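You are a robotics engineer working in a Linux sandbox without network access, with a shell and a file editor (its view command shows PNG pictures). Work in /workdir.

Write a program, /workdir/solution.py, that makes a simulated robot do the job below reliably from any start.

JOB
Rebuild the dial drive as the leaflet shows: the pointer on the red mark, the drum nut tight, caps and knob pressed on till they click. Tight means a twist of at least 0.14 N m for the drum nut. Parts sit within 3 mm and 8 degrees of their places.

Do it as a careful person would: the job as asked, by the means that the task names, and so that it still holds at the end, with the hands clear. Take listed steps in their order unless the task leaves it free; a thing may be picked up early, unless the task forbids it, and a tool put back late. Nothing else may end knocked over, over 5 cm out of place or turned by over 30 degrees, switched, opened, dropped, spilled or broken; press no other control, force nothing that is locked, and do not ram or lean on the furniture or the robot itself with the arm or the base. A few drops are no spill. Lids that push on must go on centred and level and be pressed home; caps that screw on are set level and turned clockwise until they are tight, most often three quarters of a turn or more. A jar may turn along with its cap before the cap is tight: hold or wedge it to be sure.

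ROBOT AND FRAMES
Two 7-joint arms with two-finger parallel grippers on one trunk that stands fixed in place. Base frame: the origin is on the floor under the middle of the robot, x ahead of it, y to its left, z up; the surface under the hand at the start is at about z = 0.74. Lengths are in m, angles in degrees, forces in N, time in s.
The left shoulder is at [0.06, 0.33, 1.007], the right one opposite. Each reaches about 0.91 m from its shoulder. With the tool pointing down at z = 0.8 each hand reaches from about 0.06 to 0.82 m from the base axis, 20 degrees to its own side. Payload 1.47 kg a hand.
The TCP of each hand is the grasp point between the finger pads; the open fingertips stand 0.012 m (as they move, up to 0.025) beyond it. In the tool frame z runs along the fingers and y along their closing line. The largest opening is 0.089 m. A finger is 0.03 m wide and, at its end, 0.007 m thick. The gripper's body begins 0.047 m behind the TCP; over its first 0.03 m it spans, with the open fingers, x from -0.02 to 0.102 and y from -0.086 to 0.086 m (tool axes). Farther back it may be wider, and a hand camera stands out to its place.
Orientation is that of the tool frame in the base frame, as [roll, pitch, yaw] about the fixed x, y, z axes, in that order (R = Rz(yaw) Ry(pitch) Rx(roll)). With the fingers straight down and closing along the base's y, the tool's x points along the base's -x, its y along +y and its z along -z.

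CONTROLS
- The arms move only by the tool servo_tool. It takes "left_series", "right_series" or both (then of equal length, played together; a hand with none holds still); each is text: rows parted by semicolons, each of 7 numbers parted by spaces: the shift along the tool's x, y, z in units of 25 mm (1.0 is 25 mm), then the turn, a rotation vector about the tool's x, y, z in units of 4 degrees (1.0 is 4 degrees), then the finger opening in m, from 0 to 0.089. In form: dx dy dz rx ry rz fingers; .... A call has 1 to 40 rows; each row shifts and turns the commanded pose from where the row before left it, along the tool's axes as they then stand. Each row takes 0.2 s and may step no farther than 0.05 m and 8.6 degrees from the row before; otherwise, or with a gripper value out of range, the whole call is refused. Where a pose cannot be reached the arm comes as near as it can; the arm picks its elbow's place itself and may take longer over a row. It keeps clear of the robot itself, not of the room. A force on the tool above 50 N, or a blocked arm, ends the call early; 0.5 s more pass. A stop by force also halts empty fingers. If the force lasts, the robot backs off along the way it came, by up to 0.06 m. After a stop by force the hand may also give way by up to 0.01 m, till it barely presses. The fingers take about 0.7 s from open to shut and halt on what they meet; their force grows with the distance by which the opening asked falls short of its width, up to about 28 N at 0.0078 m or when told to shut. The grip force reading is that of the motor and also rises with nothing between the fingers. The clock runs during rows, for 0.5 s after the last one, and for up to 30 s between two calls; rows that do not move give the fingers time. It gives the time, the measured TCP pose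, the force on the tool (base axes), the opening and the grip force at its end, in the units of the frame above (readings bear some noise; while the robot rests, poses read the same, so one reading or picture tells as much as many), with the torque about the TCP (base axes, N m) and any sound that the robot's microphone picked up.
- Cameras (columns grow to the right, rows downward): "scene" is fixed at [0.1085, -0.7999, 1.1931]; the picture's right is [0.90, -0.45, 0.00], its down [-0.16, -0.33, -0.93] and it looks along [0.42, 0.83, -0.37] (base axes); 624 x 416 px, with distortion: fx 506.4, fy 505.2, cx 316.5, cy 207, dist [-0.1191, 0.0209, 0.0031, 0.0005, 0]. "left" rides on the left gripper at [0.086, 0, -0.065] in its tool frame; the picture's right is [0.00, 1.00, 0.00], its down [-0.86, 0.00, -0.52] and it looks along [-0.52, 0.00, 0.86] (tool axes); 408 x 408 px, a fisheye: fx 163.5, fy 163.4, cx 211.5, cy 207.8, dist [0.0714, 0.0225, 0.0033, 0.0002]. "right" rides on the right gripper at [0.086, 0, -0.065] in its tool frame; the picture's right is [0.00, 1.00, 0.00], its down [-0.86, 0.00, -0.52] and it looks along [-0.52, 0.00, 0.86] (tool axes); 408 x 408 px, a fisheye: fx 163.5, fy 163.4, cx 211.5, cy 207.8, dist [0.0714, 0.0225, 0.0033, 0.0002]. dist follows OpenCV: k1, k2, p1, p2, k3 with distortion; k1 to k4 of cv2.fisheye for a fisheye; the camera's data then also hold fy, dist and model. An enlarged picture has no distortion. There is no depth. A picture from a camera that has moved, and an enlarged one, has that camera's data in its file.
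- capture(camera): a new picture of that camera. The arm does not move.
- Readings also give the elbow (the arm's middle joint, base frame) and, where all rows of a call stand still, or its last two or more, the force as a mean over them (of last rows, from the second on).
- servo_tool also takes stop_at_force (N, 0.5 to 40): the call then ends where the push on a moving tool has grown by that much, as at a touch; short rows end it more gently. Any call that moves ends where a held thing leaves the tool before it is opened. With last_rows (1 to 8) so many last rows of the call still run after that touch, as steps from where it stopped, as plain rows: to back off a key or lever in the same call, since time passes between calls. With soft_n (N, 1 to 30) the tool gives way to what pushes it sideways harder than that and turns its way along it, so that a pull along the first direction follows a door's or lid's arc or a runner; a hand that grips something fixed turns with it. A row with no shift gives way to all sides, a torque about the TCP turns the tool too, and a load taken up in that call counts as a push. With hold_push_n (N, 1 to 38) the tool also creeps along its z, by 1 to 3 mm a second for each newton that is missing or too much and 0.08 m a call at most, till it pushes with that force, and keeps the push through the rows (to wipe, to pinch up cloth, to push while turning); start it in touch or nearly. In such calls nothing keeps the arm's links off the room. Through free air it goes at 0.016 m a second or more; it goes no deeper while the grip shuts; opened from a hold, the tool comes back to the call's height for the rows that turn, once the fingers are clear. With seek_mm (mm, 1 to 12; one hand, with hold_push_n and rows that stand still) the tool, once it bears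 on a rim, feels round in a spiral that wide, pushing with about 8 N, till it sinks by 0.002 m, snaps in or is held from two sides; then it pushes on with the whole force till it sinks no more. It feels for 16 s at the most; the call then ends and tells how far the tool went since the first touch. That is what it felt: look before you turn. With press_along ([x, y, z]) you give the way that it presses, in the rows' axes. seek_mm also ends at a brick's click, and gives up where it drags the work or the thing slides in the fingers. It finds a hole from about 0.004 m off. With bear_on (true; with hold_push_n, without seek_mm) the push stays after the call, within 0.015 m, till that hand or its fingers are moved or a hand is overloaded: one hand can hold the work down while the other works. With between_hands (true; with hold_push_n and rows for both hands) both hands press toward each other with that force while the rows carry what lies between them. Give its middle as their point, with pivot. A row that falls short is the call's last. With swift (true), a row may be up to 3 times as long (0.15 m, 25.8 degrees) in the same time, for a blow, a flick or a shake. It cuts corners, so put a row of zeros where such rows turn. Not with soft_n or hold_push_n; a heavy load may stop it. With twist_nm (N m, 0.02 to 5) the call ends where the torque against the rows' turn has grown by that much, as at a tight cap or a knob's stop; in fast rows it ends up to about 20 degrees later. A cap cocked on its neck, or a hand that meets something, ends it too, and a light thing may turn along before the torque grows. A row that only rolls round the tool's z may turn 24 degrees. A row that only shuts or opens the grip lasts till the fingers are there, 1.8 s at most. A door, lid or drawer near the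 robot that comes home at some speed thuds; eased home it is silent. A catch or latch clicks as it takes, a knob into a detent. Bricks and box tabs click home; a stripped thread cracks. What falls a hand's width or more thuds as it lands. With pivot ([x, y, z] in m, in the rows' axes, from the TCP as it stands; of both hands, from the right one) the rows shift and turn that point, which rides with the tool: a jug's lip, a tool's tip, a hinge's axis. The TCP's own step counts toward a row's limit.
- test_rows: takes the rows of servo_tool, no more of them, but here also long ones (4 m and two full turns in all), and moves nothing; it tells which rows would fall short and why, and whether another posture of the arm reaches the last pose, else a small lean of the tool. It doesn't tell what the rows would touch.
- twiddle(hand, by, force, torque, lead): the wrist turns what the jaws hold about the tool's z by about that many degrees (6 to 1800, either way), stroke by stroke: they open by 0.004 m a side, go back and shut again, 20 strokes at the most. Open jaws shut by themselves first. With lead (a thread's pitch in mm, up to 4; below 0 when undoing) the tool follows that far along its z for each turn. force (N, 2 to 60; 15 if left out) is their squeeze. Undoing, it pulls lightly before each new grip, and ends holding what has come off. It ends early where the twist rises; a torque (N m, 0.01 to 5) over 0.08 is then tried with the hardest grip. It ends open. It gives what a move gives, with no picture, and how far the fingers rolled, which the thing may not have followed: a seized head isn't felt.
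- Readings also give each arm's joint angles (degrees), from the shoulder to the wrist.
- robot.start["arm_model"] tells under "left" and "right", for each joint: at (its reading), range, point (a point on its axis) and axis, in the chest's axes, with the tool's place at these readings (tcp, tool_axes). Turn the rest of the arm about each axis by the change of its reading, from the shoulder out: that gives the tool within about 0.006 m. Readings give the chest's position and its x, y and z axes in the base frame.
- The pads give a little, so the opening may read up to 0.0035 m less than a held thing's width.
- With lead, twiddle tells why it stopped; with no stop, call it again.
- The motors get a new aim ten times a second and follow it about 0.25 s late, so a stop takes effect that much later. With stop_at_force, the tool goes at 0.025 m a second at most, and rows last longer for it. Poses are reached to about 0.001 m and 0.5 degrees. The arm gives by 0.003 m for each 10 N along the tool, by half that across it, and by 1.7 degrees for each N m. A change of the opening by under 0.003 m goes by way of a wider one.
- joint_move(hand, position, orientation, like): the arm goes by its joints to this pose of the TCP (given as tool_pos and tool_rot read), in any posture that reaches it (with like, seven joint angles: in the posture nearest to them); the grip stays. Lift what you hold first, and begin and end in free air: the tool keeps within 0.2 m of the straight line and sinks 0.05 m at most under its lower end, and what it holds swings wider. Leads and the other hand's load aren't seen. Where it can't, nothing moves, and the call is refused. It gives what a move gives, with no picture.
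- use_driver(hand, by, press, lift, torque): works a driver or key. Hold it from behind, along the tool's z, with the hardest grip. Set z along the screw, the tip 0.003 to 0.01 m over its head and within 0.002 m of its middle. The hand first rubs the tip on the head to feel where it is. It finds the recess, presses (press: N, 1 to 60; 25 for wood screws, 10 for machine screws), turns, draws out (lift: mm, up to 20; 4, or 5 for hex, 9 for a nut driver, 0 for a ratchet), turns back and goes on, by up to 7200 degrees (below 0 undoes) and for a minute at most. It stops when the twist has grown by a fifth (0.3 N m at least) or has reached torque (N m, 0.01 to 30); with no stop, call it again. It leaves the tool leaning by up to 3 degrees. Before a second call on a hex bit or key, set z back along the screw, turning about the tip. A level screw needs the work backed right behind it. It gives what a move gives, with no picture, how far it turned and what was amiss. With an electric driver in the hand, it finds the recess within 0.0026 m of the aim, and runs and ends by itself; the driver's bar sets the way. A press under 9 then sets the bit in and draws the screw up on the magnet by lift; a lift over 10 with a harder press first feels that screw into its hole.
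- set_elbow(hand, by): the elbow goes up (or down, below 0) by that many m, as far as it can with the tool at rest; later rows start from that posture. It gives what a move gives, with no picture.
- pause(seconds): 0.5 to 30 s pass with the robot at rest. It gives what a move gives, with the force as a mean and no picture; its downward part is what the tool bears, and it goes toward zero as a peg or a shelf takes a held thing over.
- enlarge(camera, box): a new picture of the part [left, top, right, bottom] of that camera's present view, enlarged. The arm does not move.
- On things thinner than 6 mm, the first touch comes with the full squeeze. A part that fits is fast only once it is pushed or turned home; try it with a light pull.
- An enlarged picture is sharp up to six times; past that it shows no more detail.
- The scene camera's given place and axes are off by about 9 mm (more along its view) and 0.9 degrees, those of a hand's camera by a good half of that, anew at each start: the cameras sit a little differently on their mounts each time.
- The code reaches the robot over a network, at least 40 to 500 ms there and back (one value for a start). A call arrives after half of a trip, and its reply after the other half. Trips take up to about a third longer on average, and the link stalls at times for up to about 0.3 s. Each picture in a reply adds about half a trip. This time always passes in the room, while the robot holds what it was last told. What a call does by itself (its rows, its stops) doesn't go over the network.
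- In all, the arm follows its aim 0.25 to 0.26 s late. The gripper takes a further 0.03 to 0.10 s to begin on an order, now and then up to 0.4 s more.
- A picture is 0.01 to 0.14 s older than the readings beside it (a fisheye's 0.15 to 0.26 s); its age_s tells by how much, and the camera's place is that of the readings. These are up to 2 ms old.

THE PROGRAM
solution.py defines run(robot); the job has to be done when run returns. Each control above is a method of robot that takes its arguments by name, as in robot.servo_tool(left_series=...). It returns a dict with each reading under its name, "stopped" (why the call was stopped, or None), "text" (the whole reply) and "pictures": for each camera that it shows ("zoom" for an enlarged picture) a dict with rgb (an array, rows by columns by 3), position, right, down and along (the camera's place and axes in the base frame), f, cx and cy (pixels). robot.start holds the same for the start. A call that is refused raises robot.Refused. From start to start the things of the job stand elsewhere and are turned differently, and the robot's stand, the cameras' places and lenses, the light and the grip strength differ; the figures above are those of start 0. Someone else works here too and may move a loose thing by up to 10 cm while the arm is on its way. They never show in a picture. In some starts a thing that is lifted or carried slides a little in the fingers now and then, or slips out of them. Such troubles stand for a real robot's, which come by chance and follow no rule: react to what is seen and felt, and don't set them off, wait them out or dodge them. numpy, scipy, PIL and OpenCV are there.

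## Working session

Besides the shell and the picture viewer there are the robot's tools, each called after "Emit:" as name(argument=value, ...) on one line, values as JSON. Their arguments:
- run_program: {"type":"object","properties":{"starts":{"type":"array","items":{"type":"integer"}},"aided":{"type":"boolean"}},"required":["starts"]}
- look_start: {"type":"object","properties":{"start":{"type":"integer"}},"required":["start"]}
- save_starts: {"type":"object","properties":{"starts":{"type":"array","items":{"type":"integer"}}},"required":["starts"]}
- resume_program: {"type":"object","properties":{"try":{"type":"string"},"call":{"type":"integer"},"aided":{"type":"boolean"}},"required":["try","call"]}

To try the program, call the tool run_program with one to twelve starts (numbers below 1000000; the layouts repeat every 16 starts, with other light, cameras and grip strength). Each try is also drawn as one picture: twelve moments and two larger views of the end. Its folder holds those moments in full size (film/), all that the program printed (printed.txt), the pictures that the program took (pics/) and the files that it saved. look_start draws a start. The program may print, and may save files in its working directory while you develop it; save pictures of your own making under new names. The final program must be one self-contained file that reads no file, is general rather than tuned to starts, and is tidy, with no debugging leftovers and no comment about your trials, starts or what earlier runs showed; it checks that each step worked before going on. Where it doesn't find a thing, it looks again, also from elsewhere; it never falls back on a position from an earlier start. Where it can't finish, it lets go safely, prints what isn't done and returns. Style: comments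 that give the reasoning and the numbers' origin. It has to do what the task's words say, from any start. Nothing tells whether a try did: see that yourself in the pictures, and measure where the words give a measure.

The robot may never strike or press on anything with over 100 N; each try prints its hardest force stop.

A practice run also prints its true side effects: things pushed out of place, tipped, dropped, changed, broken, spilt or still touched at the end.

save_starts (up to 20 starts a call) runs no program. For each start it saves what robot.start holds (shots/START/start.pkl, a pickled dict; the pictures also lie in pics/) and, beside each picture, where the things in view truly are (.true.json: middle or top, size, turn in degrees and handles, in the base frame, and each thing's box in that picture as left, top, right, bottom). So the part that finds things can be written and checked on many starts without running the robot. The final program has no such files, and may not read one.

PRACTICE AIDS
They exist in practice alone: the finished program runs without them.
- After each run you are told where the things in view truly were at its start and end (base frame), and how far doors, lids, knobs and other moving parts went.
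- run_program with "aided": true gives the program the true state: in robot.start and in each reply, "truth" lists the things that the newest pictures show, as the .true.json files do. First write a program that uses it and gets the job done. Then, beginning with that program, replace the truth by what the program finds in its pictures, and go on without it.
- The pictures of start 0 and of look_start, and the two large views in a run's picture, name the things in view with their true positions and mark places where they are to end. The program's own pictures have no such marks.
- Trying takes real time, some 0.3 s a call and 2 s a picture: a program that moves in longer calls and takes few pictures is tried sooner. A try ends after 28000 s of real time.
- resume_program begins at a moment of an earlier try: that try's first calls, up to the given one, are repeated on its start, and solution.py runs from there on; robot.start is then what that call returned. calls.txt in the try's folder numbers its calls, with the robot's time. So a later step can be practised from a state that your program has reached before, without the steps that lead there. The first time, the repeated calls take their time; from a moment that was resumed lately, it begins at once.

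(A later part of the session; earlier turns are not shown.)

```bash
cd /workdir && cat dev/src/60_bench.py dev/src/70_plan.py
```

```text
# ---------------------------------------------------------------- the bench

GREEN = [(-0.4, -0.12), (0.15, 0.45)]
BOARD = Shape(Block((-165, -280, -11), (165, 280, 0)))
PLATE = Shape(Block((-130, -61, -20), (130, 61, 0)))
# A stretch of the 50 mm rim beside the board, far enough from the board's edge to let a 30 mm finger in.
RIM = Shape(Block((-60, 40, -11), (60, 44, 39)))


def find_board(views, chassis):
    """The green rectangle on which the chassis stands; its frame lies in its top, x away from the robot."""
    cell, best = 4 * MM, (-np.inf, None)
    middle = shift(*chassis[:3, 3] - PLATE_THICK * UP)
    grid = flat_grid(middle, 0.65, cell)
    green, looks = np.zeros(grid.shape[:2]), np.zeros(grid.shape[:2])
    for view in views:
        tone, seen = view.redraw(grid)
        green += (2 * likeness(tone, GREEN) - 1) * seen
        looks += seen
    green = (green / np.maximum(looks, 1)).astype(np.float32)
    for yaw in np.arange(-90, 90, 2.0):
        x, y, _ = np.moveaxis(abs(flat_grid(turn_z(-yaw), 0.36, cell)), -1, 0)
        beyond = np.maximum(x - BOARD_HALF[0], y - BOARD_HALF[1])
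        score = cv2.matchTemplate(green, (np.sign(-beyond) * (abs(beyond) < 0.03)).astype(np.float32), cv2.TM_CCORR)
        row, column = np.subtract(np.unravel_index(score.argmax(), score.shape), len(score) // 2) * cell
        if score.max() > best[0]:
            best = score.max(), middle @ shift(column, row) @ turn_z(yaw)
    return refine_board(best[1], views)


def refine_board(board, views):
    """The share of green along short lines across the outline tells how far out each edge really lies."""
    along = np.linspace(-0.95, 0.95, 60)
    rim = np.concatenate([np.c_[0 * along + sign, along][:, order] for sign in (-1, 1) for order in ((0, 1), (1, 0))])
    normals, rim = np.c_[np.trunc(rim), 0 * rim[:, 0]], np.c_[rim * BOARD_HALF, 0 * rim[:, 0]]
    for reach in (12 * MM, 5 * MM):
        rows = []
        for view in views:
            tone, seen = view.redraw(apply(board, rim + normals * np.linspace(-reach, reach, 25)[:, None, None]))
            green = likeness(tone, GREEN)
            good = seen.all(0) & (green[0] > 0.8) & (green[-1] < 0.2)
            rows.append(np.c_[normals[:, :2], np.cross(rim, normals)[:, 2], (2 * green.mean(0) - 1) * reach][good])
        rows = np.concatenate(rows)
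        x, y, angle = least_squares(lambda move: np.r_[rows[:, :3] @ move - rows[:, 3], 0.01 * move], np.zeros(3),
                                    loss="cauchy", f_scale=MM).x
        board = board @ shift(x, y) @ turn_z(math.degrees(angle))
    return board


class Bench:
    """What is known of the things on the table."""

    def __init__(self, chassis, board):
        self.chassis, self.board = chassis, board
        self.loose, self.fitted = [], []
        self.rims = []  # where the fingers have made room beside the board
        self.failed = []  # hand frames of grips that went wrong

    @property
    def table_z(self):
        return self.board[2, 3] - BOARD_THICK

    def things(self, but=None):
        fixed = [Thing(BOARD, self.board), Thing(PLATE, self.chassis), Thing(FITTINGS, self.chassis)]
        return fixed + self.rims + [thing for thing in self.fitted + self.loose if thing is not but]

    def move_chassis(self, frame):
        for thing in self.fitted:
            thing.pose = frame @ inv(self.chassis) @ thing.pose
        self.chassis = frame

    def off_board(self, points):
        """How far the points lie outside the board's outline; below 0 inside it."""
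        return (abs(apply(inv(self.board), points)[..., :2]) - BOARD_HALF).max(-1)

    def off_plate(self, points):
        return (abs(apply(inv(self.chassis), points)[..., :2]) - PLATE_HALF).max(-1)

    def gutter(self, point):
        """If the point lies close beside the board, the frame of the board's edge there (y outward), else None."""
        x, y, _ = apply(inv(self.board), point)
        if abs(x) < BOARD_HALF[0] + 0.02 and 0 < abs(y) - BOARD_HALF[1] < 0.028:
            return self.board @ shift(x) @ turn_z(0 if y > 0 else 180) @ shift(y=BOARD_HALF[1])
        return None

    def ground(self, kind, points, slack=0.0):
        """The height under the points of what such a part can lie on: the table, the board, the plate or a fitted
        wheel.  Not one of its own kind: that would be taken for a second one, lying on itself."""
        ground = (self.table_z + BOARD_THICK * (self.off_board(points) < -slack)
                  + PLATE_THICK * (self.off_plate(points) < -slack))
        for wheel in self.fitted:
            if wheel.shape in {PULLEY, FLYWHEEL, DRUM} - {kind}:
                body, out = wheel.shape.pieces[0], np.linalg.norm((points - wheel.pose[:3, 3])[..., :2], axis=-1)
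                for radius, height in zip(body.radii[1::2], body.heights[1::2]):
                    ground = np.maximum(ground, (wheel.pose[2, 3] + height) * (out < radius - slack))
        return ground

    def gap_under(self, thing):
        """The air between the thing and the ground; below 0 where they overlap."""
        points = apply(thing.pose, thing.shape.surface[::5])
        return (points[:, 2] - self.ground(thing.shape, points, 2 * MM)).min()

    def lowered(self, thing, eye, rise=30):
        """The thing moved along its line of sight, from so many mm higher, until it touches the ground."""
        way = (thing.middle - eye) / (eye - thing.middle)[2]
        moved = (Thing(thing.shape, shift(*way * drop * MM) @ thing.pose) for drop in range(-rise, 40, 2))
        return next((thing for thing in moved if self.gap_under(thing) < 0), thing)

    def laid_flat(self, thing):
        """The thing set squarely on the face that is most nearly down."""
        up = thing.pose[2, :3]
        if thing.shape.round and abs(up[2]) < 0.4:
            face = unit(up * (1, 1, 0))
        else:
            axis = 2 if thing.shape.round else abs(up).argmax()
            face = np.eye(3)[axis] * np.sign(up[axis])
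        square = turn(unit(np.cross(face, up)), math.degrees(math.acos(min(1, face @ up))))
        pose = thing.pose @ shift(*thing.shape.middle) @ square @ shift(*-thing.shape.middle)
        lowest = apply(pose, thing.shape.surface)[:, 2].min()
        return Thing(thing.shape, shift(z=self.ground(thing.shape, thing.middle) - lowest) @ pose)

    def recognise(self, kind, views, point, span, count=4, others=None, known=()):
        """The best explanation of the pictures by a part of this kind near the point: (evidence, thing).
        Lying flat is the rule, so a leaning pose has to explain them better by a margin.  What is `known` from
        earlier pictures is tried as well, and may lie on something that is not in the model."""
        others = self.things() if others is None else others
        wide = max(2.0, 0.12 * kind.radius / MM)
        reaches = (1.5 * wide, wide, 0.7 * wide, 1.0, 0.7, 0.5)
        tried, rated = [], []
        for view in views[-2:]:
            for guess in guesses(kind, view, point, span, count):
                guess = fit(self.lowered(guess, view.eye), [view], others, FREE, reaches[:3])
                tried.append(fit(self.lowered(guess, view.eye), views, others, FREE, reaches))
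        flats = [self.lowered(thing, views[0].eye) if len(views) == 1 else thing for thing in tried]
        for thing in known:
            tried.append(fit(thing, views, others, FREE, reaches[2:]))
            flats += [Thing(kind, shift(x * MM, y * MM) @ thing.pose) for x, y in ((0, 0), (2, 0), (-1, 2), (-1, -2))]
        allowed = 3 * MM + max([abs(self.gap_under(thing)) for thing in known], default=0)
        for thing in flats:
            flat = self.laid_flat(thing)
            if flat.turn_from(thing) < 40:
                flat = fit(flat, views, others, FLAT, reaches[1:])
                flat.flat = True
                rated.append((flat.evidence(views, others) - max(0.0, -self.gap_under(flat) - MM) / 0.05, flat))
        for thing in tried:
            gap = abs(self.gap_under(thing))
            if gap > 2 * MM or thing.turn_from(self.laid_flat(thing)) > 4 or not rated:
                rated.append((thing.evidence(views, others) - 0.06 - max(0.0, gap - allowed) / 0.05, thing))
        return max(rated, key=lambda item: item[0])

    def spots(self, views, kinds, count):
        """For each kind, the places where the pictures show something compact of its size and colour."""
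        grid = flat_grid(self.board @ shift(z=6 * MM), BOARD_HALF + 0.13, MM)
        found = {kind: [] for kind in kinds}
        for view in views:
            tone, seen = view.redraw(grid)
            field = edge_field(tone, 1.0) * seen[..., None]
            for kind in kinds:
                radius = round(kind.width / 2 / MM)
                offsets = np.dstack(np.meshgrid(*[np.arange(-2 * radius, 2 * radius + 1)] * 2)).astype(np.float32)
                ring = np.exp(-((np.linalg.norm(offsets, axis=-1) / radius - 1.05) / 0.3) ** 2) / (6.3 * radius)
                ring = doubled(unit(offsets)) * ring[..., None]
                score = sum(cv2.filter2D(field[..., k], -1, ring[..., k]) for k in (0, 1))
                score *= 0.1 + cv2.blur(kind.likeness(tone) * seen, (radius, radius))
                for row, column in np.argwhere((score == maximum_filter(score, 2 * radius)) & (score > 0.15)):
                    found[kind].append((score[row, column], grid[row, column], view))
        for kind in kinds:
            kept = []
            for spot in sorted(found[kind], key=lambda spot: -spot[0]):
                if all(np.linalg.norm(spot[1] - other[1]) > 0.7 * kind.width for other in kept):
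                    kept.append(spot)
            found[kind] = kept[:count]
        return found

    def finds(self, views, wanted):
        """The parts that these pictures seem to show, as (score, thing), the likeliest first.  `wanted` tells how
        many of each kind to expect."""
        rated = []
        for kind, spots in self.spots(views, list(wanted), 14).items():
            sure = 0
            for _, point, view in spots:
                if sure < wanted[kind]:
                    point = self.lowered(Thing(kind, shift(*point - kind.middle)), view.eye, 60).middle
                    # A second picture from another side tells a solid from a stain or a picture on the leaflet.
                    ball = point + kind.radius * np.r_[np.eye(3), -np.eye(3)]
                    also = [other for other in views if other is not view and other.sees(ball).all()]
                    evidence, thing = self.recognise(kind, [view] + also[:1], point, 0.6 * kind.radius + 6 * MM, 2)
                    if evidence > 0.22 and thing.overlap(self.things()[2:]) < 0.1:
                        # A chance fit is rarer on a big outline, and commoner on the chassis and round the board.
                        astray = max(0.0, self.off_board(thing.middle) - kind.radius)
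                        doubt = min(3 * astray, 0.2) + 0.2 * (self.off_plate(thing.middle) < 0)
                        rated.append((evidence + 0.3 * kind.width - doubt, thing))
                        sure += evidence > 0.75
        return sorted(rated, key=lambda item: -item[0])


# ---------------------------------------------------------------- room for the hand, and where to grip

@functools.lru_cache
def hand_points(gap):
    """Points on the fingers, and on the gripper's body, the camera and the wrist (tool frame)."""
    def block(xs, ys, zs):
        return [(x, sign * y, z) for x in xs for y in ys for z in zs for sign in (-1, 1)]

    side, tip = gap / 2 / MM, fingertip(gap) / MM
    fingers = (block(np.linspace(-15, 15, 9), side + np.array([0, 3.5, 7]), [tip])
               + block((-15, 15), (side, side + 8), tip - np.array([4, 8, 12, 16, 24, 32]))
               + block(np.linspace(-15, 15, 9), (side + 12, side + 16), [tip - 18]))
    # The side away from the camera is the one that a lean brings down, so no post must fit between its points.
    back = range(-85, -186, -20)
    body = (block((-15, 15), (side + 8, side + 30), [tip - 42]) + block((-20, 0, 20), (10, 30, 50, 70, 86), [-47])
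            + block([-20], (10, 30, 50, 70, 86), [-66]) + block([-55], (10, 30), back) + block([-30], [50], back)
            + block((45, 70, 102), (8, 25), [-47]) + block([50], [15], back[::2]) + block([25], [45], back[::2]))
    return np.array(fingers) * MM, np.array(body) * MM


def distance_from(blocked):
    return cv2.distanceTransform((~blocked).astype(np.uint8), cv2.DIST_L2, 5) * MM


class Terrain:
    """Maps of the heights that a hand has to stay above, in cells of 1 mm in the board's frame."""
    HALF = np.array([450, 600])

    def __init__(self, bench, but=None):
        self.bench, self.to_cells = bench, np.diag([1 / MM, 1 / MM, 1, 1]) @ inv(bench.board)
        self.to_cells[:2, 3] += self.HALF + 0.5
        x, y = np.ogrid[-self.HALF[0]:self.HALF[0], -self.HALF[1]:self.HALF[1]]
        behind, beside = x * MM - BOARD_HALF[0], abs(y) * MM - BOARD_HALF[1]
        heights = np.where((abs(x) * MM < BOARD_HALF[0]) & (beside < 0), 0, -BOARD_THICK).astype(np.float32)
        plate = flat_grid(bench.chassis, PLATE_HALF, 0.7 * MM).reshape(-1, 3)
        for points in [plate] + [apply(thing.pose, thing.shape.surface) for thing in bench.things(but)[2:]]:
            np.maximum.at(heights, *self.cells(points))
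        self.tight, self.wide = (cv2.dilate(heights, cv2.getStructuringElement(cv2.MORPH_ELLIPSE, (size, size)))
                                 for size in (4 + 1, 24 + 1))
        # What stands round the board is not measured but given room: behind it the leaflet, which rises
        # at 55 degrees to 0.265 m; beside it a basket or a tray with a 50 mm rim, and cloth up to 0.15 m.
        leaflet = np.clip(1.43 * (behind - 0.01), 0, 0.27)
        basket = np.clip(np.minimum(5 * (beside - 0.015), 0.035 + 0.7 * beside), 0, 0.15).repeat(len(x), 0)
        for rim in bench.rims:
            basket[self.cells(flat_grid(rim.pose, RIM.high[:2], 0.7 * MM))[0]] = 0
        self.clutter = np.maximum(leaflet, basket) - BOARD_THICK

    def cells(self, points):
        local = apply(self.to_cells, points)
        return tuple(np.clip(local[..., k].astype(int), 0, 2 * self.HALF[k] - 1) for k in (0, 1)), local[..., 2]

    def clearances(self, frames, points, *maps):
        """For each map and frame, the least height of the points (given in that frame) above the map."""
        cells, z = self.cells(points @ frames[:, :3, :3].transpose(0, 2, 1) + frames[:, None, :3, 3])
        return [(z - heights[cells]).min(1) for heights in maps]

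    def cost(self, arm, frames, gaps):
        """How ill the hand frames suit the arm and the room, with the fingers at each of these gaps."""
        cost = np.full(len(frames), np.inf)
        upright = np.flatnonzero(frames[:, 2, 2] < -0.42)  # beyond 65 degrees the wrist comes down on the table
        cost[upright] = arm.strain(frames[upright]) + 4 * (1 + frames[upright, 2, 2])
        fingers, body = (np.concatenate(points) for points in zip(*map(hand_points, gaps)))
        left = np.flatnonzero(np.isfinite(cost))
        for some in np.array_split(left, len(left) // 2000 + 1):
            tight, wide, loose = self.clearances(frames[some], fingers, self.tight, self.wide, self.clutter)
            solid, doubtful = self.clearances(frames[some], body, self.wide, self.clutter)
            wrist = arm.posture(frames[some])[0][:, 2] - self.bench.table_z
            cost[some] += np.where((tight > 0.9 * MM) & (solid > 8 * MM) & (wrist > 0.11), 0, np.inf)
            cost[some] += (np.maximum(3 * MM - tight, 0) / (3 * MM)) ** 2 + np.clip(-wide / 0.008, 0, 1)
            cost[some] += (np.maximum(-loose, 0) + np.maximum(0.01 - doubtful, 0)) / 0.02
        for failed in self.bench.failed:  # try something else where a grip has gone wrong
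            cost += 3 * alike(frames, failed, 0.02, 15)
        return cost

    def safe_height(self, arm, goal):
        """The TCP height at which the hand and its load pass 12 mm over all that lies on the way, and over
        a part 20 mm high that someone may have put there."""
        frames = np.array([arm.aim] + arm.swing(arm.aim, goal, 0.015))
        points = [*hand_points(round(arm.gap, 3)), *hand_points(arm.gap_asked)]
        if arm.load:
            points.append(apply(arm.load.pose, arm.load.shape.sample))
        clearance, = self.clearances(frames, np.concatenate(points), np.maximum(self.wide, self.clutter).clip(0.02))
        return (frames[:, 2, 3] - clearance).max() + 12 * MM

    def hover(self, hand, gap, top):
        """The frame from which the fingers set out for a grip: 15 mm above the part's top and clear of all else.
        Straight down is free by the maps.  But beside the board a rim may hang over leaning fingers; coming along
        their own length, they sweep no room that they do not fill in the end."""
        fingers = hand_points(gap)[0]
        way = UP if self.clearances(hand[None], fingers, self.clutter)[0][0] > 0 else -hand[:3, 2]
        for distance in np.arange(0.03, 0.2, 0.002):
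            frame = shift(*distance * way) @ hand
            clearance = np.min(self.clearances(frame[None], fingers, self.tight, self.clutter))
            if apply(frame, fingers)[:, 2].min() > top + 0.015 and clearance > 5 * MM:
                break
        return frame

    def free_spots(self, radius, arms, count):
        """Places on the board with this much room round them, the ones nearest to both arms first."""
        room = distance_from(abs(self.tight) > MM)
        points = flat_grid(self.bench.board, BOARD_HALF, 0.01).reshape(-1, 3)
        room = room[self.cells(points)[0]]
        far = np.max([np.linalg.norm(points[:, :2] - arm.shoulder[:2], axis=1) for arm in arms], 0)
        spots = []
        for k in np.argsort(np.maximum(far, 0.56) - 3 * np.minimum(room - radius, 0.03)):
            if room[k] > radius and len(spots) < count and all(np.linalg.norm(points[k] - s) > 0.07 for s in spots):
                spots.append(points[k])
        return spots

    def way_out(self, thing):
        """The straight slide, of 30 mm at most, that comes nearest to leaving a finger's room all round the part.
        A brink is less in the way than a wall."""
        level = apply(thing.pose, thing.shape.sample)[:, 2].min() - self.bench.board[2, 3]
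        heights = np.maximum(self.tight, self.clutter) - level
        room = np.minimum(distance_from(heights > 3 * MM), distance_from(heights < -3 * MM) + 8 * MM)
        lengths = np.arange(0, 31, 2) * MM
        slides = np.array([np.outer(lengths, turn_z(angle)[:3, 0]) for angle in range(0, 360, 15)])
        room = room[self.cells(thing.middle + slides)[0]]
        free = np.minimum.accumulate(room, 1) > min(room[0, 0], thing.shape.width / 2) - MM
        gain = np.minimum(room, thing.shape.radius + 0.016) * free - 0.05 * lengths
        return slides[np.unravel_index(gain.argmax(), gain.shape)]


# Where the pads can take each part: turn about its z (degrees), width, the half-length and the range of
# heights of the patch that they touch (mm).  On a round part the patch is a line.
HOLDS = {PULLEY: [(0, 23, 0, 0, 9)], CAP: [(0, 13, 0, 0, 10.4)], FLYWHEEL: [(0, 48, 0, 0, 14)],
         DRUM: [(0, 22, 0, 9, 20), (0, 58, 0, 0, 9)], KNOB: [(0, 32, 0, 0, 18)], NUT: [(0, 22, 0, 4, 13)],
         POINTER: [(0, 16, 12, 1, 16), (180, 16, 12, 1, 16), (90, 26, 7, 1, 16), (270, 26, 7, 1, 16)]}
SPARE = 9 * MM  # how much wider than the part the fingers open


@functools.lru_cache
def grips(kind):
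    """All ways to hold a part, as batches (width, hand frames in the part's frame, costs), the best first."""
    batches = []
    for spin, width, half, low, high in HOLDS[kind]:
        width, tip, frames, costs = width * MM, fingertip(width * MM), [], []
        patch = MM * np.array([(x, 0, z) for x in range(-half, half + 1) for z in np.arange(low + 0.25, high, 0.5)])
        rest = apply(turn_z(-spin), kind.surface[::3])
        rest = rest[abs(rest[:, 1]) > width / 2 + MM]  # what sticks out into the fingers' way
        offsets = [sign * offset for offset in (4, 7, 9.5, 11.5, 13, 15.5, 18) for sign in (-1, 1)] + [0]
        for lean, offset, depth in itertools.product(range(-180, 180, 10), offsets, np.arange(-3, 7, 1.5)):
            frame = hand_frame(patch.mean(0), 0, lean) @ shift(-offset * MM, 0, depth * MM - tip)
            (x, _, z), (rest_x, _, rest_z) = apply(inv(frame), patch).T, apply(inv(frame), rest).T
            share = ((abs(x) < 14 * MM) & (z < tip - 0.5 * MM)).mean() * (1.6 if half else 1)  # a face has more to give
            if share > 0.38 and not ((abs(rest_x) < 17 * MM) & (rest_z < tip + 1.4 * MM)).any():
                frames.append(turn_z(spin) @ frame)
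                costs.append(6 * max(0, 1 - share) ** 2 + (offset / 12) ** 2 + 1.5 * abs(math.sin(math.radians(lean))))
        order = np.argsort(costs)
        batches += [(width, np.array(frames)[some], np.array(costs)[some])
                    for some in np.array_split(order, len(order) // 60)]
    return sorted(batches, key=lambda batch: batch[2][0])


def spun(kind, pose, step=10):
    """The poses that differ from this one by turns that leave the part as it is."""
    if not kind.round:
        return pose[None]
    flips = [np.eye(4), shift(z=kind.height) @ turn_x(180)][:1 + kind.reversible]
    return np.array([pose @ flip @ turn_z(angle) for flip in flips for angle in range(0, 360, step)])


def aligned(kind, pose, like):
    """The same pose, told so that it is as near as can be to another."""
    if kind.reversible and pose[:3, 2] @ like[:3, 2] < 0:
        pose = pose @ shift(z=kind.height) @ turn_x(180)
    return pose @ turn_z(heading(like[:3, 1] @ pose[:3, :3]) - 90) if kind.round else pose


def best_poses(terrain, arm, poses, extra, width, frames):
    """For each grip (hand frame in the part's frame) the least cost among the part's poses, and that pose.
    The pads have to close about level, or one of them would come down on the part."""
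    hands = poses[:, None] @ frames
    slope = abs(hands[..., 2, 1])
    cost = np.full(slope.shape, np.inf)
    cost[slope < 0.3] = terrain.cost(arm, hands[slope < 0.3], (width, width + SPARE))
    cost += 8 * slope + np.reshape(extra, (-1, 1))
    return cost.min(0), poses[cost.argmin(0)]


Plan = collections.namedtuple("Plan", "cost arm width grip start")


def plan_move(terrain, arms, thing, goals, extra=0.0):
    """The arm and the grip that best take the thing from where it lies to one of the goal poses."""
    best, starts, extra = Plan(np.inf, *[None] * 4), spun(thing.shape, thing.pose), extra + np.zeros(len(goals))
    for (width, frames, costs), (arm, handicap) in itertools.product(grips(thing.shape), arms):
        if costs[0] > best.cost:
            break
        taking, start = best_poses(terrain, arm, starts, 0.0, width, frames)
        total = costs + taking + handicap
        hopeful = np.flatnonzero(total < best.cost)
        if len(hopeful):
            cheap = extra < best.cost - total.min()
            total = total[hopeful] + best_poses(terrain, arm, goals[cheap], extra[cheap], width, frames[hopeful])[0]
            if total.min() < best.cost:
                k = hopeful[total.argmin()]
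                best = Plan(total.min(), arm, width, frames[k], start[k])
    return best


def resting_poses(thing, spots, chassis):
    """Poses in which to put a part down on these spots, and their costs.  Let go at a lean it drops onto its foot,
    if it is well short of tipping over.  On its side is the half-way stop for a part that is upside down, and just
    as it is the last resort; both cost more than any way of setting it upright, or it might be moved about for ever.
    The pointer is best laid down turned as it is to sit."""
    kind, leanings = thing.shape, [(np.eye(4), 0)]
    foot = kind.surface[kind.surface[:, 2] < 2 * MM]
    for axis in [(0, 1, 0), (0, -1, 0)] + [(1, 0, 0), (-1, 0, 0)] * (not kind.round):
        tipping = math.degrees(math.atan((foot @ np.cross(axis, UP)).max() / kind.middle[2]))
        leans = [(lean, cost) for lean, cost in ((12, 1), (24, 3), (34, 4.5), (48, 6), (60, 8)) if lean < tipping - 8]
        if axis != (1, 0, 0):  # that side of the pointer has the needle
            leans += [(90, 15), (110, 16)]
        leanings += [(turn(axis, lean), cost) for lean, cost in leans]
    poses, costs = [], []
    for leaning, cost in leanings + [(thing.pose, 30)]:
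        leaning = shift(*-apply(leaning, kind.middle)) @ leaning
        lowest = apply(leaning, kind.surface)[:, 2].min()
        for (rank, spot), yaw in itertools.product(enumerate(spots), range(0, 360, 20)):
            poses.append(shift(*spot - lowest * UP) @ turn_z(heading(chassis[:3, 0]) + yaw) @ leaning)
            costs.append(cost + 0.2 * rank + (0 if kind.round else abs(wrap(yaw)) / 90))
    return np.array(poses), np.array(costs)
```

```bash
cd /workdir && sed -n 1,330p dev/src/80_job.py
```

```text
# ---------------------------------------------------------------- looking

class Observer:
    """Moves the arms about, one at a time, and keeps the picture of the bench up to date."""

    def __init__(self, robot):
        self.robot = robot
        self.arms = [Arm(robot, "left"), Arm(robot, "right")]
        self.out = list(self.arms)  # the arms that are over the board
        self.bench, self.red_mark = None, None
        self.missing = collections.Counter({PULLEY: 3, CAP: 3, POINTER: 1, FLYWHEEL: 1, DRUM: 1, KNOB: 1, NUT: 1})
        self.surveys = 0

    def drive(self, arm, goal):
        """Travel just high enough.  An arm that is wound up, or has fallen short twice, first gets a fresh posture."""
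        for attempt in range(3):
            if attempt == 2 or arm.wound_up and not arm.load:
                arm.unwind()
            if arm.travel(goal, Terrain(self.bench).safe_height(arm, goal)):
                return
        arm.unreached.append(goal)
        raise OutOfReach(f"the {arm.side} arm did not get to {goal[:3, 3].round(3)}")

    def go(self, arm, goal):
        for other in self.out:
            if other is not arm:
                self.drive(other, other.parked)
        self.out = [arm]
        self.drive(arm, goal)

    def choice_of_arms(self):
        """The arms with their handicaps: the one that is out already goes first."""
        return [(arm, 0.0 if arm in self.out else 0.6) for arm in self.arms]

    def face(self, point, distance, roll=30, lean=0, arm=None, unlike=()):
        """Aim a camera at the point, at about this roll and lean, and from another side than the `unlike` views."""
        terrain, options = Terrain(self.bench), []
        for candidate, handicap in [(arm, 0.0)] if arm else self.choice_of_arms():
            for change, back in itertools.product(range(-80, 121, 20), (0, 0.04)):
                frames = candidate.frames_to_see(point, distance + back, roll + change, lean)
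                cost = terrain.cost(candidate, frames, (OPEN,)) + 0.3 * np.arange(len(frames))
                for view in unlike:
                    cost += 20 * np.maximum(-(frames @ CAMERA)[:, :3, 2] @ unit(view.eye - point) - 0.8, 0)
                cost += handicap + abs(change) / 40 + back / 0.04
                options.append((cost.min(), candidate, frames[cost.argmin()]))
        cost, arm, frame = min(options, key=lambda option: option[0])
        if cost == np.inf:
            raise OutOfReach(f"no camera gets a view of {np.round(point, 3)}")
        if not arm.load:
            arm.gap_asked = OPEN
        self.go(arm, frame)
        return arm

    def see(self, point, distance, radius, *how, **more):
        return self.face(point, distance, *how, **more).look(point, radius)

    def get_bearings(self):
        """Find the chassis and the board from high up, then calibrate both cameras on the dial."""
        views, self.out = [], list(self.arms)
        for ahead, aside in ((0.48, 0.17), (0.38, 0.2), (0.56, 0.2)):
            for arm in self.arms:
                arm.reset_posture(arm.upright_at((ahead, arm.sign * aside - 0.04, 1.06), 30))
            views += [arm.look((ahead + 0.09, arm.pose[1, 3] - arm.sign * 0.03, TABLE_Z), 0.28) for arm in self.arms]
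            middle = (0.57, -0.05, TABLE_Z + BOARD_THICK + PLATE_THICK)
            score, chassis = max((search_dial(view, middle, 0.3, range(0, 360, 6), 4 * MM) for view in views[-2:]),
                                 key=lambda found: found[0])
            if score > 0.45:  # the chassis scores 0.55 to 0.7, other things about 0.25
                break
        else:
            raise Trouble("the chassis is nowhere to be seen")
        self.bench, sightings = Bench(chassis, find_board(views, chassis)), []
        for arm in self.arms:
            count = 0
            for roll, lean, along in ((25, 8, 0), (30, -30, 1), (90, 0, -1), (150, -8, 1), (60, -15, -1), (120, -15, 0),
                                      (200, 0, 0), (45, 0, 1)):
                # Without a shift along the dial, a turn of the camera would pass for one of the chassis.
                self.face(apply(chassis, DIAL_MIDDLE + (0.08 * along, 0, 0)), 0.21, roll, lean, arm)
                view = arm.look(apply(chassis, DIAL_MIDDLE), 0.1)
                found = find_dial(view, chassis, 0.03, rises=range(-12, 13, 6))  # as much as a mount can be off
                if found:
                    sightings.append((view, found[1]))
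                    chassis = self.bench.chassis = calibrate(chassis if sightings[1:] else found[0], sightings)
                    count += 1
                if count == 5:
                    break
            if count < 3:
                raise Trouble(f"the {arm.side} camera does not make out the dial")
        marks = [find_red_mark(view, chassis) for view, _ in sightings]
        if not any(mark is not None for mark in marks):
            raise Trouble("the red mark is not to be seen")
        self.red_mark = np.median([mark for mark in marks if mark is not None])
        self.bench.board = find_board(views, chassis)

    def survey(self):
        """Look over the board and 0.1 m round it for the parts that are still missing, in twelve pictures
        that overlap.  Each new survey looks from other sides."""
        near_roll, far_roll, ahead = ((90, 30, 0), (140, 70, 0.02), (50, 110, -0.02))[self.surveys % 3]
        self.surveys += 1
        views = []
        for arm in sorted(self.arms, key=lambda arm: arm not in self.out):
            for column, rows in ((1, (-1, 0, 1)), (1 / 3, (1, 0, -1))):
                for row in rows:
                    point = apply(self.bench.board, (ahead + 0.15 * row, arm.sign * column * 0.265, 0))
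                    views.append(self.see(point, 0.29, 0.125, near_roll if row < 0 else far_roll, -10, arm))
        self.bench.board = refine_board(self.bench.board, views)
        loose = self.bench.loose = []
        for score, thing in self.bench.finds(views, +self.missing):
            wanted = sum(other.shape is thing.shape for other in loose) < self.missing[thing.shape]
            if wanted and all(max(thing.overlap([other]), other.overlap([thing])) < 0.1 for other in loose):
                if score > 0.6 and thing.standing:
                    loose.append(thing)
                else:  # a chance fit would stand in the way of later plans
                    with contextlib.suppress(OutOfReach):
                        self.inspect(thing)

    def replace(self, thing, seen):
        self.bench.loose[:] = [other for other in self.bench.loose if other is not thing] + [seen] * bool(seen)

    def inspect(self, thing):
        """Look at a part closely, from two sides unless it plainly stands.  Returns it, or None if it is not there."""
        kind, point, others = thing.shape, thing.middle, self.bench.things(thing)
        views, known = [], [thing]
        for _ in range(2):
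            views.append(self.see(point, 0.17, kind.radius + 0.025, unlike=views))
            evidence, seen = self.bench.recognise(kind, views, point, 0.018, 6, others, known)
            if seen.standing and evidence > 0.68:
                break
            known.append(seen)
        else:
            for rival in +self.missing:
                rival_evidence, rival_seen = self.bench.recognise(rival, views, point, 0.018, 4, others)
                if rival_evidence > evidence + 0.08:
                    evidence, seen = rival_evidence, rival_seen
        seen.views = views
        if evidence < 0.5 or seen.overlap(others[2:]) > 0.15:
            seen = None
        self.replace(thing, seen)
        return seen if seen and seen.shape is kind else None

    def find(self, kind):
        """A loose part of this kind; of several, the rightmost, as the axles are filled from the right."""
        for surveys in range(4):
            if surveys:
                self.survey()
            for thing in sorted(self.bench.loose, key=lambda thing: thing.middle[1]):
                if thing.shape is kind:
                    thing = thing if thing.views or thing.standing else self.inspect(thing)
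                    if thing:
                        return thing
        raise GiveUp(f"no {kind.name} is to be found")

    def in_the_way(self, arm):
        return self.bench.fitted + ([arm.held()] if arm.load else [])

    def update_chassis(self, frame, points):
        """Take a new sighting over where it differs by more than a single picture's error."""
        if np.linalg.norm(apply(frame @ inv(self.bench.chassis), points) - points, axis=-1).max() > 0.9 * MM:
            self.bench.move_chassis(frame)

    def locate_chassis(self, arm=None):
        """Look at the dial where it was, and if it is not there, all round from higher up."""
        guess = self.bench.chassis
        for roll in (30, 100, 60):
            view = self.see(apply(guess, DIAL_MIDDLE), 0.21, 0.1, roll, 0, arm)
            found = find_dial(view, guess, 0.02, self.in_the_way(view.arm))
            if found:
                return self.update_chassis(place_chassis(view, *found), apply(guess, [axle.foot for axle in AXLES]))
            view = self.see(guess[:3, 3], 0.36, 0.24, roll, -10, arm)
            guess = search_dial(view, guess[:3, 3], 0.13, range(0, 360, 6), 4 * MM)[1]
        raise Trouble("the chassis is not where it was, and cannot be found")

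    def glance_at_dial(self, arm, point):
        """Check without moving where the chassis stands near this point.  False if enough of the dial should be
        in sight, and is not."""
        chassis, things = self.bench.chassis, self.in_the_way(arm)
        along = np.clip(apply(inv(chassis), point)[0], -0.04, 0.04)
        view = arm.look(apply(chassis, DIAL_MIDDLE + (along, 0, 0)), 0.075)
        match = lock_on_dial(view, chassis, things, rough=False)
        if match:
            self.update_chassis(place_chassis(view, chassis, match), point)
        return bool(match) or (dial_marks_in_sight(view, chassis, things) & DIAL_TICKS).sum() < 14

    def check_load(self, arm):
        """See how the part sits in the fingers now.  The pads centre it and square it up, so it can only have
        slid or pitched between them.  What shows along the closing line is the camera's error."""
        kind, expected = arm.load.shape, arm.held()
        view = arm.look(expected.middle, kind.radius + 0.012)
        closing = arm.pose[:3, 1]
        level = unit(np.cross(closing, UP))
        down = np.cross(closing, level)
        freedom = np.array([np.r_[way, 0, 0, 0] for way in (level, down, closing)] + [np.r_[0, 0, 0, closing]])
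        slides = [way * length * MM for length in (3, 6, 9, 12) for way in (down, level, -level)]
        rated = []
        for slide, pitch in itertools.product([0 * down] + slides, (0, -12, 12)):
            start = shift(*expected.middle + slide) @ turn(closing, pitch) @ shift(*-expected.middle)
            seen = fit(Thing(kind, start @ expected.pose), [view], (), freedom, stay=(0.3, 0, 0.3, 0))
            # Of fits that are about as good, the one with the least change is the likeliest.
            change = np.linalg.norm(seen.middle - expected.middle) / (4 * MM) + seen.turn_from(expected) / 5
            rated.append((seen.evidence([view]) - 0.01 * change, seen))
        evidence, seen = max(rated, key=lambda item: item[0])
        if evidence > 0.3:
            centred = shift(*closing * ((expected.middle - seen.middle) @ closing)) @ seen.pose
            arm.load = Thing(kind, inv(arm.pose) @ centred)
        return evidence > 0.3

    def check_seat(self, views, kind, seat):
        """The part on its seat as the pictures show it, or None.  A post leaves it free to rise and little else;
        on the rail it can also slide and rock."""
        others = [thing for thing in self.bench.fitted if np.linalg.norm(thing.pose[:2, 3] - seat[:2, 3]) > MM
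                  or thing.pose[2, 3] > seat[2, 3] + MM] + [Thing(FITTINGS, self.bench.chassis)]
        freedom = np.array([np.r_[way, 0, 0, 0] for way in seat[:3, :3].T] + [np.r_[0, 0, 0, seat[:3, 1]]])
        firm = 20 if len(views) == 1 else 1  # one picture hardly tells a rise from a shift
        stay, slides = ((firm, firm, 0), [0]) if kind.round else ((1, firm, 0, 0), (0, -4, 4))
        tried = [fit(Thing(kind, seat @ shift(slide * MM, 0, rise * MM)), views, others, freedom[:len(stay)], stay=stay)
                 for rise in (0, 3, 6, 9) for slide in slides]
        seen = max(tried, key=lambda thing: thing.evidence(views, others))
        seen.views = views
        return seen if seen.evidence(views, others) > 0.4 else None


# ---------------------------------------------------------------- fitting the parts

# The leaflet's steps 2 to 6: the part, its post, and the height of its underside above the plate in mm.
def steps_of_leaflet(chassis):
    axles = sorted(AXLES, key=lambda post: apply(chassis, post.foot)[1])
    return ([(PULLEY, axle, 6) for axle in axles] + [(CAP, axle, 15) for axle in axles] + [(POINTER, None, 2.5)]
            + [(FLYWHEEL, DRIVE_SHAFT, 4), (DRUM, DRUM_SHAFT, 6), (KNOB, DRIVE_SHAFT, 18), (NUT, DRUM_SHAFT, 26)])


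HOVER = 12 * MM  # more than a part can slide and still be held


class Fitter(Observer):
    def seat(self, step):
        _, post, height = step
        foot = post.foot if post else np.array([self.red_mark, RAIL_Y, 0])
        return self.bench.chassis @ shift(*foot + height * MM * UP)

    def resting_places(self, terrain, thing):
        spots = terrain.free_spots(thing.shape.radius + 8 * MM, self.arms, 4)
        if not spots:
            raise GiveUp(f"there is no room on the board for the {thing.shape.name}")
        return resting_poses(thing, spots, self.bench.chassis)

    def plan(self, thing, seat):
        """How to take the part (None if the fingers cannot get round it), and whether it can go straight to its
        seat or is better put down once more."""
        kind, terrain, arms = thing.shape, Terrain(self.bench, thing), self.choice_of_arms()
        direct = plan_move(terrain, arms, thing, spun(kind, seat))
        if direct.cost < 4:
            return direct, True
        poses, costs = self.resting_places(terrain, thing)
        relay = plan_move(terrain, arms, thing, poses, costs)
        if min(direct.cost, relay.cost) == np.inf:
            return None, False
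        onward = plan_move(terrain, arms, Thing(kind, poses[0]), spun(kind, seat))
        if min(direct.cost, relay.cost + onward.cost) == np.inf:
            raise Trouble(f"the fingers find no way to bring the {kind.name} to its seat")
        # Each further handling is a risk, so it has to be worth something.
        return (direct, True) if direct.cost < relay.cost + onward.cost + 1.5 else (relay, False)

    def pick(self, thing, seat):
        """Take the part.  Returns the arm, and whether the grip suits the seat."""
        kind, confirmed = thing.shape, False
        if self.bench.gutter(thing.middle) is not None:
            with contextlib.suppress(OutOfReach):
                self.make_room(thing)
                thing, confirmed = self.look_again(thing), True  # it may have been leaning on what was moved
        for attempt in range(6):
            plan, direct = self.plan(thing, seat)
            if not plan:
                thing, confirmed = self.look_again(self.drag(thing)), True
                continue
            arm, wide = plan.arm, plan.width + SPARE + 0.02  # wide enough to see all of the part
            arm.gap_asked = wide
            self.go(arm, Terrain(self.bench).hover(plan.start @ plan.grip, wide, thing.top))
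            # Someone may have moved it meanwhile, so the last look comes from just above.
            view, others = arm.look(thing.middle, kind.radius + 0.02), self.bench.things(thing)
            views = thing.views[-2:] + [view]
            _, seen = self.bench.recognise(kind, views, thing.middle, 0.012, 4, others, [thing])
            # A rim or a shadow can spoil this one view; a part that closer looks have just confirmed needs less.
            plain = seen.evidence([view], others) > (0.5 if seen.standing else 0.35) * (0.6 if confirmed else 1)
            if plain and (seen.flat or thing.views) and seen.turn_from(thing) <= 12:
                self.replace(thing, seen)
                thing, seen.views = seen, views
                hand, terrain = aligned(kind, seen.pose, plan.start) @ plan.grip, Terrain(self.bench, thing)
                if np.isfinite(terrain.cost(arm, hand[None], (plan.width, plan.width + SPARE))[0]):
                    self.grasp(plan, thing, hand, terrain.hover(hand, wide, thing.top))
                    return arm, direct
            else:
                thing, confirmed = self.look_again(thing), True
            if attempt:  # by now the part is well known, so the fault lies with this grip or its view
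                self.bench.failed.append(plan.start @ plan.grip)
        raise Trouble(f"no grip on the {kind.name} holds up at a closer look")

    def make_room(self, thing):
        """The gutter beside the board, 22 mm or more, can be narrower than a finger.  Ease what stands there aside
        with the flat edges of the shut fingers; that moves it by less than half of the 50 mm that the job allows."""
        edge = self.bench.gutter(thing.middle)
        outward = edge[:3, 1]
        start = shift(*edge[:2, 3], max(thing.top, edge[2, 3]) + 6 * MM)
        push = outward * (RIM.high[1] - 0.015)  # 4 mm more than is counted on, as the thing may turn
        arm, hand = self.best_frame(lambda arm: [start @ turn(outward, slant) @ tips_on(0 * UP, heading(way), 0)
                                                 for slant in range(-30, 31, 15) for way in (outward, -outward)],
                                    0.0, (0 * push, push))
        above = shift(z=0.035) @ hand
        arm.gap_asked = 0.0
        self.go(arm, above)
        if not arm.line(hand, 0.004, hold=1, stop_at_force=6):
            arm.line(shift(*push) @ hand, 0.002, hold=2, stop_at_force=12)
            self.bench.rims = [Thing(RIM, edge @ shift(y=((arm.pose - hand)[:3, 3] - push) @ outward))]
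            arm.line(between(arm.aim, hand, 0.3), 0.004, hold=1)
        arm.line(above, 0.01)

    def look_again(self, thing):
        seen = self.inspect(thing)
        if not seen:
            raise Trouble(f"the {thing.shape.name} is not where it was")
        return seen

    def drag(self, thing):
        """Slide the part into more room, with the shut fingers bearing lightly on its top."""
        slide, points = Terrain(self.bench, thing).way_out(thing), apply(thing.pose, thing.shape.surface)
        if not slide.any():
            raise Trouble(f"the fingers find no way to take the {thing.shape.name}")
        top = points[points[:, 2] > points[:, 2].max() - 0.7 * MM].mean(0)
        arm, hand = self.best_frame(lambda arm: [tips_on(top, arm.yaw_for(top, roll), lean)
                                                 for lean in (0, 15, 30) for roll in range(30, 300, 15)],
                                    0.0, np.linspace(0 * slide, slide, 5), thing)
        self.touch(arm, hand, 3)
```

```bash
cd /workdir && sed -n 330,640p dev/src/80_job.py
```

```text
        self.touch(arm, hand, 3)
        arm.line(shift(z=-MM) @ arm.aim, hold=2)  # after a stop the hand barely presses; this makes it 3 N
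        arm.line(shift(*slide) @ arm.aim, 0.002, hold=2, stop_at_force=8)
        arm.line(shift(z=0.025) @ arm.aim, 0.008)
        moved = Thing(thing.shape, shift(*slide / 2) @ thing.pose)  # one that rolls goes half as far as the fingers
        self.replace(thing, moved)
        return moved

    def grasp(self, plan, thing, hand, hover):
        """Feel the way from the hover to the grip, shut the fingers and come back."""
        arm, name, fault = plan.arm, thing.shape.name, None
        depth = thing.top + 5 * MM - apply(hand, hand_points(plan.width)[0])[:, 2].min()
        above = between(hand, hover, min(1.0, depth / (hover - hand)[2, 3]))
        self.bench.failed.append(hand)  # until it has proved good
        arm.gap_asked = plan.width + SPARE
        arm.line(hover, hold=2)
        for goal in (above, hand):
            if arm.line(goal, 0.004, stop_at_force=6) and arm.pose[2, 3] > goal[2, 3] + 1.2 * MM:
                fault = f"a finger met something beside the {name}"
                break
            arm.home_in(goal, 0.7 * MM)
        else:
            arm.fingers(0)
            if not -3.5 * MM < arm.gap - plan.width < 1.5 * MM:  # the pads give by up to 3.5 mm
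                fault = f"the fingers closed to {arm.gap / MM:.1f} mm on the {name}"
        if fault:
            arm.fingers(plan.width + SPARE)
            arm.line(hover, 0.008)
            raise Trouble(fault)
        self.replace(thing, None)
        arm.width = plan.width
        arm.load = Thing(thing.shape, shift(*(inv(arm.pose) @ hand)[:3, 3] * (1, 0, 1)) @ inv(plan.grip))
        # First straight up, as the part may lie against the board's edge.
        raised = shift(z=BOARD_THICK + MM) @ arm.aim
        arm.play(arm.path(arm.aim, raised, 0.006) + [raised] + arm.path(raised, hover, 0.01))
        self.bench.failed.pop()

    def carry(self, arm, poses, extra, height):
        """Bring the load to this height above the best of the poses.  Returns that pose, or None if none suits."""
        cost, pose = best_poses(Terrain(self.bench), arm, poses, extra, arm.width, inv(arm.load.pose)[None])
        if cost[0] == np.inf:
            return None
        self.go(arm, shift(z=height) @ pose[0] @ inv(arm.load.pose))
        self.still_holding(arm)
        return pose[0]

    def still_holding(self, arm):
        if arm.gap < arm.width - 4 * MM:
            name, arm.load = arm.load.shape.name, None
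            raise Trouble(f"the {name} slipped out of the fingers")

    def lower(self, arm, hand, force):
        """Down until the load bears with this force; where it binds sideways, give way and go on.
        Returns how far the hand is still above its goal."""
        arm.rest()
        weight = arm.force
        for _ in range(4):
            arm.line(shift(z=hand[2, 3] - 4 * MM - arm.aim[2, 3]) @ arm.aim, 0.002, stop_at_force=force)
            sideways = (arm.force - weight) * (1, 1, 0)
            if arm.pose[2, 3] < hand[2, 3] + 1.6 * MM or np.linalg.norm(sideways) < 1.5:
                break
            arm.line(shift(*0.15 * MM * sideways) @ arm.aim, hold=1)  # the arm gives 0.15 mm a newton across the tool
        return arm.pose[2, 3] - hand[2, 3]

    def let_go(self, arm):
        """Open, and rise until the fingers are clear of the part."""
        top = arm.held().top
        arm.fingers(arm.width + SPARE)
        arm.load = None
        tips = apply(arm.pose, hand_points(arm.width)[0])[:, 2].min()
        arm.line(shift(z=max(0.0, top - tips) + 0.012) @ arm.aim, 0.008)

    def set_down(self, arm):
        """Put the load down on a free spot of the board, as upright as the grip allows."""
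        kind = arm.load.shape
        for _ in range(2):
            poses, costs = self.resting_places(Terrain(self.bench), arm.held())
            # Where it sits deeper in the fingers than planned, they reach the board first and it drops the last 3 mm.
            pose = self.carry(arm, np.r_[poses, shift(z=3 * MM) @ poses], np.r_[costs, costs + 3], HOVER)
            before = arm.load
            if pose is not None:
                self.check_load(arm)
                if apart(before.pose, arm.load.pose)[1] < 6:
                    break
        else:  # just as it hangs
            held = arm.held().pose
            lowest = apply(held, kind.surface)[:, 2].min()
            pose = shift(*(poses[0] - held)[:2, 3], self.bench.board[2, 3] - lowest) @ held
            self.go(arm, shift(z=3 * HOVER) @ pose @ inv(arm.load.pose))
        self.lower(arm, pose @ inv(arm.load.pose), 3)
        self.let_go(arm)
        thing = self.bench.laid_flat(Thing(kind, pose))
        thing.flat = tilt(pose) < 1  # else it has dropped onto its foot and needs a look
        self.bench.loose.append(thing)

    def insert(self, arm, step):
        """Put the load on its post or on the rail, and press it home if it is one that clicks."""
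        kind, post, height = step
        entry = (post.top if post else RAIL_HEIGHT) - height * MM  # how far it slides on
        lost = False
        for attempt in range(5):
            if lost:
                self.locate_chassis(arm)
            if self.carry(arm, spun(kind, self.seat(step)), 0.0, entry + HOVER) is None:
                return False
            if not self.glance_at_dial(arm, self.seat(step)[:3, 3]) and not lost:
                lost = True
                continue
            if not self.check_load(arm):
                raise Trouble(f"the {kind.name} does not sit in the fingers as it was taken")
            hand = aligned(kind, self.seat(step), arm.held().pose) @ inv(arm.load.pose)
            if Terrain(self.bench).cost(arm, hand[None], (arm.width, arm.width + SPARE))[0] == np.inf:
                lost = False
                continue
            above = shift(z=entry + 3 * MM) @ hand
            arm.line(shift(z=HOVER - 3 * MM) @ above)
            arm.line(above, 0.004, stop_at_force=5)
            arm.home_in(above, 0.4 * MM)
            arm.heard = ""
            left = self.lower(arm, hand, 5)
            if left > entry - 3 * MM and attempt:
                arm.play([], hold=2, hold_push_n=8, seek_mm=4, press_along=(-arm.pose[2, :3]).tolist())
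                arm.aim = arm.pose
                left = self.lower(arm, hand, 5)
            self.still_holding(arm)
            if left < entry - 3 * MM and arm.reply["stopped"]:
                break
            arm.line(shift(z=entry + HOVER - left) @ arm.aim, 0.005, hold=1)
            lost = not lost
        else:
            raise Trouble(f"the {kind.name} does not go on")
        for force in (14, 24) if kind in (CAP, KNOB) else ():
            if not clicked(arm):  # the arm gives 0.3 mm a newton along the tool
                arm.line(shift(z=-2 * MM - 0.3 * MM * force) @ arm.aim, 0.001, stop_at_force=force)
        self.let_go(arm)
        return True

    def best_frame(self, frames_for, gap, shifts=(0.02 * UP,), but=None):
        """The arm and hand frame that suit best at all these shifts, of those that the function offers each arm."""
        terrain, options = Terrain(self.bench, but), []
        for arm, handicap in self.choice_of_arms():
            frames = np.array(frames_for(arm))
            cost = np.max([terrain.cost(arm, shift(*way) @ frames, (gap,)) for way in shifts], 0) + handicap
            options.append((cost.min(), arm, frames[cost.argmin()]))
        cost, arm, frame = min(options, key=lambda option: option[0])
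        if cost == np.inf:
            raise OutOfReach("neither hand has room there")
        return arm, frame

    def touch(self, arm, hand, force):
        """Come down with shut fingers, to about this hand frame, until they bear with the force."""
        arm.gap_asked = 0.0
        self.go(arm, shift(z=0.012) @ hand)
        arm.home_in(shift(z=0.012) @ hand, 0.7 * MM)
        arm.heard = ""
        self.lower(arm, shift(z=-4 * MM) @ hand, force)

    def press(self, thing):
        """Press on a cap or the knob with the shut fingers."""
        top = apply(thing.pose, thing.shape.height * UP)
        arm, hand = self.best_frame(lambda arm: [tips_on(top, arm.yaw_for(top, roll), lean)
                                                 for lean in (0, 10, 20) for roll in (30, 60, 90)], 0.0)
        self.touch(arm, hand, 4)
        for force in (18, 32):
            if not clicked(arm):
                arm.line(shift(z=-2 * MM - 0.3 * MM * force) @ arm.aim, 0.001, stop_at_force=force)
        arm.line(shift(z=0.025) @ arm.aim, 0.008)
        arm.fingers(0.05)
        return arm

    def tighten(self, step, nut):
        """Screw the nut down its thread of 1 mm pitch.  The twist builds up over the last 30 degrees, and the wrist
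        reads it only to 0.05 N m.  So a stop at 0.2 N m shows that the nut is down, and a last pull of 0.3 N m,
        about all that the pads hold, puts it well past the 0.14 asked for."""
        down = False
        for _ in range(9):
            # The fingertips stay 2.5 mm above the knurl's lower edge, well clear of the drum's hub.
            point = np.r_[nut.pose[:2, 3], nut.pose[2, 3] + 6.5 * MM + fingertip(0.022)]
            arm, hand = self.best_frame(lambda arm: [arm.upright_at(point, 50)], 0.034)
            arm.gap_asked = 0.034
            self.go(arm, shift(z=0.015) @ hand)
            arm.home_in(shift(z=0.015) @ hand, 0.7 * MM)
            if arm.line(hand, 0.004, stop_at_force=6):
                raise Trouble("a finger met something beside the nut")
            arm.home_in(hand, 0.35 * MM)
            by, torque = (150, 0.3) if down else (1800, 0.2)
            reply = arm.note(arm.robot.twiddle(hand=arm.side, by=by, force=20, torque=torque, lead=1.0))
            arm.aim = arm.pose
            arm.line(shift(z=0.02) @ arm.aim, 0.008)
            nut = self.examine(step, arm)
            if not nut:
                raise Trouble("the nut has come off its shaft")
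            if down and seated(nut, self.seat(step)):
                return True
            down = "torque" in (reply["stopped"] or "") and seated(nut, self.seat(step))
        raise GiveUp("the nut does not screw down")

    def examine(self, step, arm=None):
        """The part on its seat, or None.  Unless one picture shows it well seated, the chassis is located anew,
        as pressing can shift it, and a second picture is taken from the side."""
        kind = step[0]
        point, radius = apply(self.seat(step), kind.middle), kind.radius + 0.02
        views = [arm.look(point, radius) if arm else self.see(point, 0.17, radius)]
        self.glance_at_dial(views[0].arm, point)
        seen = self.check_seat(views, kind, self.seat(step))
        if not (seated(seen, self.seat(step)) or kind is NUT and seen and seen.evidence(views) > 0.6):
            self.locate_chassis()
            views.append(self.see(apply(self.seat(step), kind.middle), 0.17, radius, 70, unlike=views))
            seen = self.check_seat(views, kind, self.seat(step))
        return seen

    def finish(self, step, arm=None):
        """Check the part, and press or screw it home.  Returns whether it is fitted, and the part if it is there."""
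        kind = step[0]
        for attempt in range(3):
            heard = arm and clicked(arm)
            seen, seat = self.examine(step, arm), self.seat(step)
            if not seen:
                break
            if kind is NUT:
                return self.tighten(step, seen), seen
            if seated(seen, seat) and (heard or attempt or kind not in (CAP, KNOB)):
                return True, seen
            if attempt == 2 or np.linalg.norm((seen.pose - seat)[:2, 3]) > 1.8 * MM:
                break
            arm = self.press(seen)
        return False, seen

    def free_hands(self):
        for arm in list(self.out):
            if arm.load and arm.gap > arm.width - 4 * MM:
                self.set_down(arm)
            arm.load = None
            arm.fingers(max(arm.gap + SPARE, arm.gap_asked))
            arm.line(shift(z=0.03) @ arm.aim, 0.01)

    def do(self, step, in_doubt=False):
        """Fit one part.  After any trouble, take stock anew: the part may be on its seat, or anywhere."""
        kind = step[0]
        for _ in range(20):
            try:
                if in_doubt:
                    self.free_hands()
                    self.locate_chassis()
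                    fitted, seen = self.finish(step)
                else:
                    arm, direct = self.pick(self.find(kind), self.seat(step))
                    if not (direct and self.insert(arm, step)):
                        self.set_down(arm)
                        continue
                    fitted, seen = self.finish(step, arm)
                if fitted:
                    break
                if seen:
                    self.bench.loose.append(seen)  # to be taken off and put on anew
                else:
                    self.survey()
                in_doubt = False
            except (Trouble, self.robot.Refused) as trouble:
                print(f"{kind.name}: {trouble}; looking again")
                in_doubt = True
        else:
            raise GiveUp(f"the {kind.name} could not be fitted")
        self.bench.fitted.append(Thing(kind, self.seat(step)))
        self.missing[kind] -= 1

    def persist(self, action):
        for _ in range(3):
            try:
                return action()
            except (Trouble, self.robot.Refused) as trouble:
                print(f"{trouble}; trying again")
        raise GiveUp("three tries did not help")

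    def rebuild(self):
        self.persist(self.get_bearings)
        self.persist(self.survey)
        steps = steps_of_leaflet(self.bench.chassis)
        for step in steps:
            self.do(step)
        # The pointer alone is not held by anything, and the fingers have since worked next to it.
        self.bench.fitted = [thing for thing in self.bench.fitted if thing.shape is not POINTER]
        self.missing[POINTER] += 1
        self.do(next(step for step in steps if step[0] is POINTER), in_doubt=True)

    def withdraw(self):
        if self.bench:  # else the hands have never come down
            self.free_hands()
            for arm in sorted(self.arms, key=lambda arm: arm not in self.out):
                self.drive(arm, arm.ready)


def seated(thing, seat):
    """Within 1.8 mm and 5 degrees: the job allows 3 mm and 8 degrees, and the pictures err by up to 1 mm."""
    return bool(thing) and np.all(np.less(apart(thing.pose, seat), (1.8 * MM, 5)))


def clicked(arm):
    return "snap" in arm.heard or "click" in arm.heard


def run(robot):
    fitter = Fitter(robot)
    try:
        fitter.rebuild()
    except GiveUp as why:
        print(f"Stopped, as {why}.  Not fitted:", ", ".join(kind.name for kind in fitter.missing.elements()))
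    try:
        fitter.persist(fitter.withdraw)
    except GiveUp as why:
        print(f"The hands could not be drawn back, as {why}.")
```

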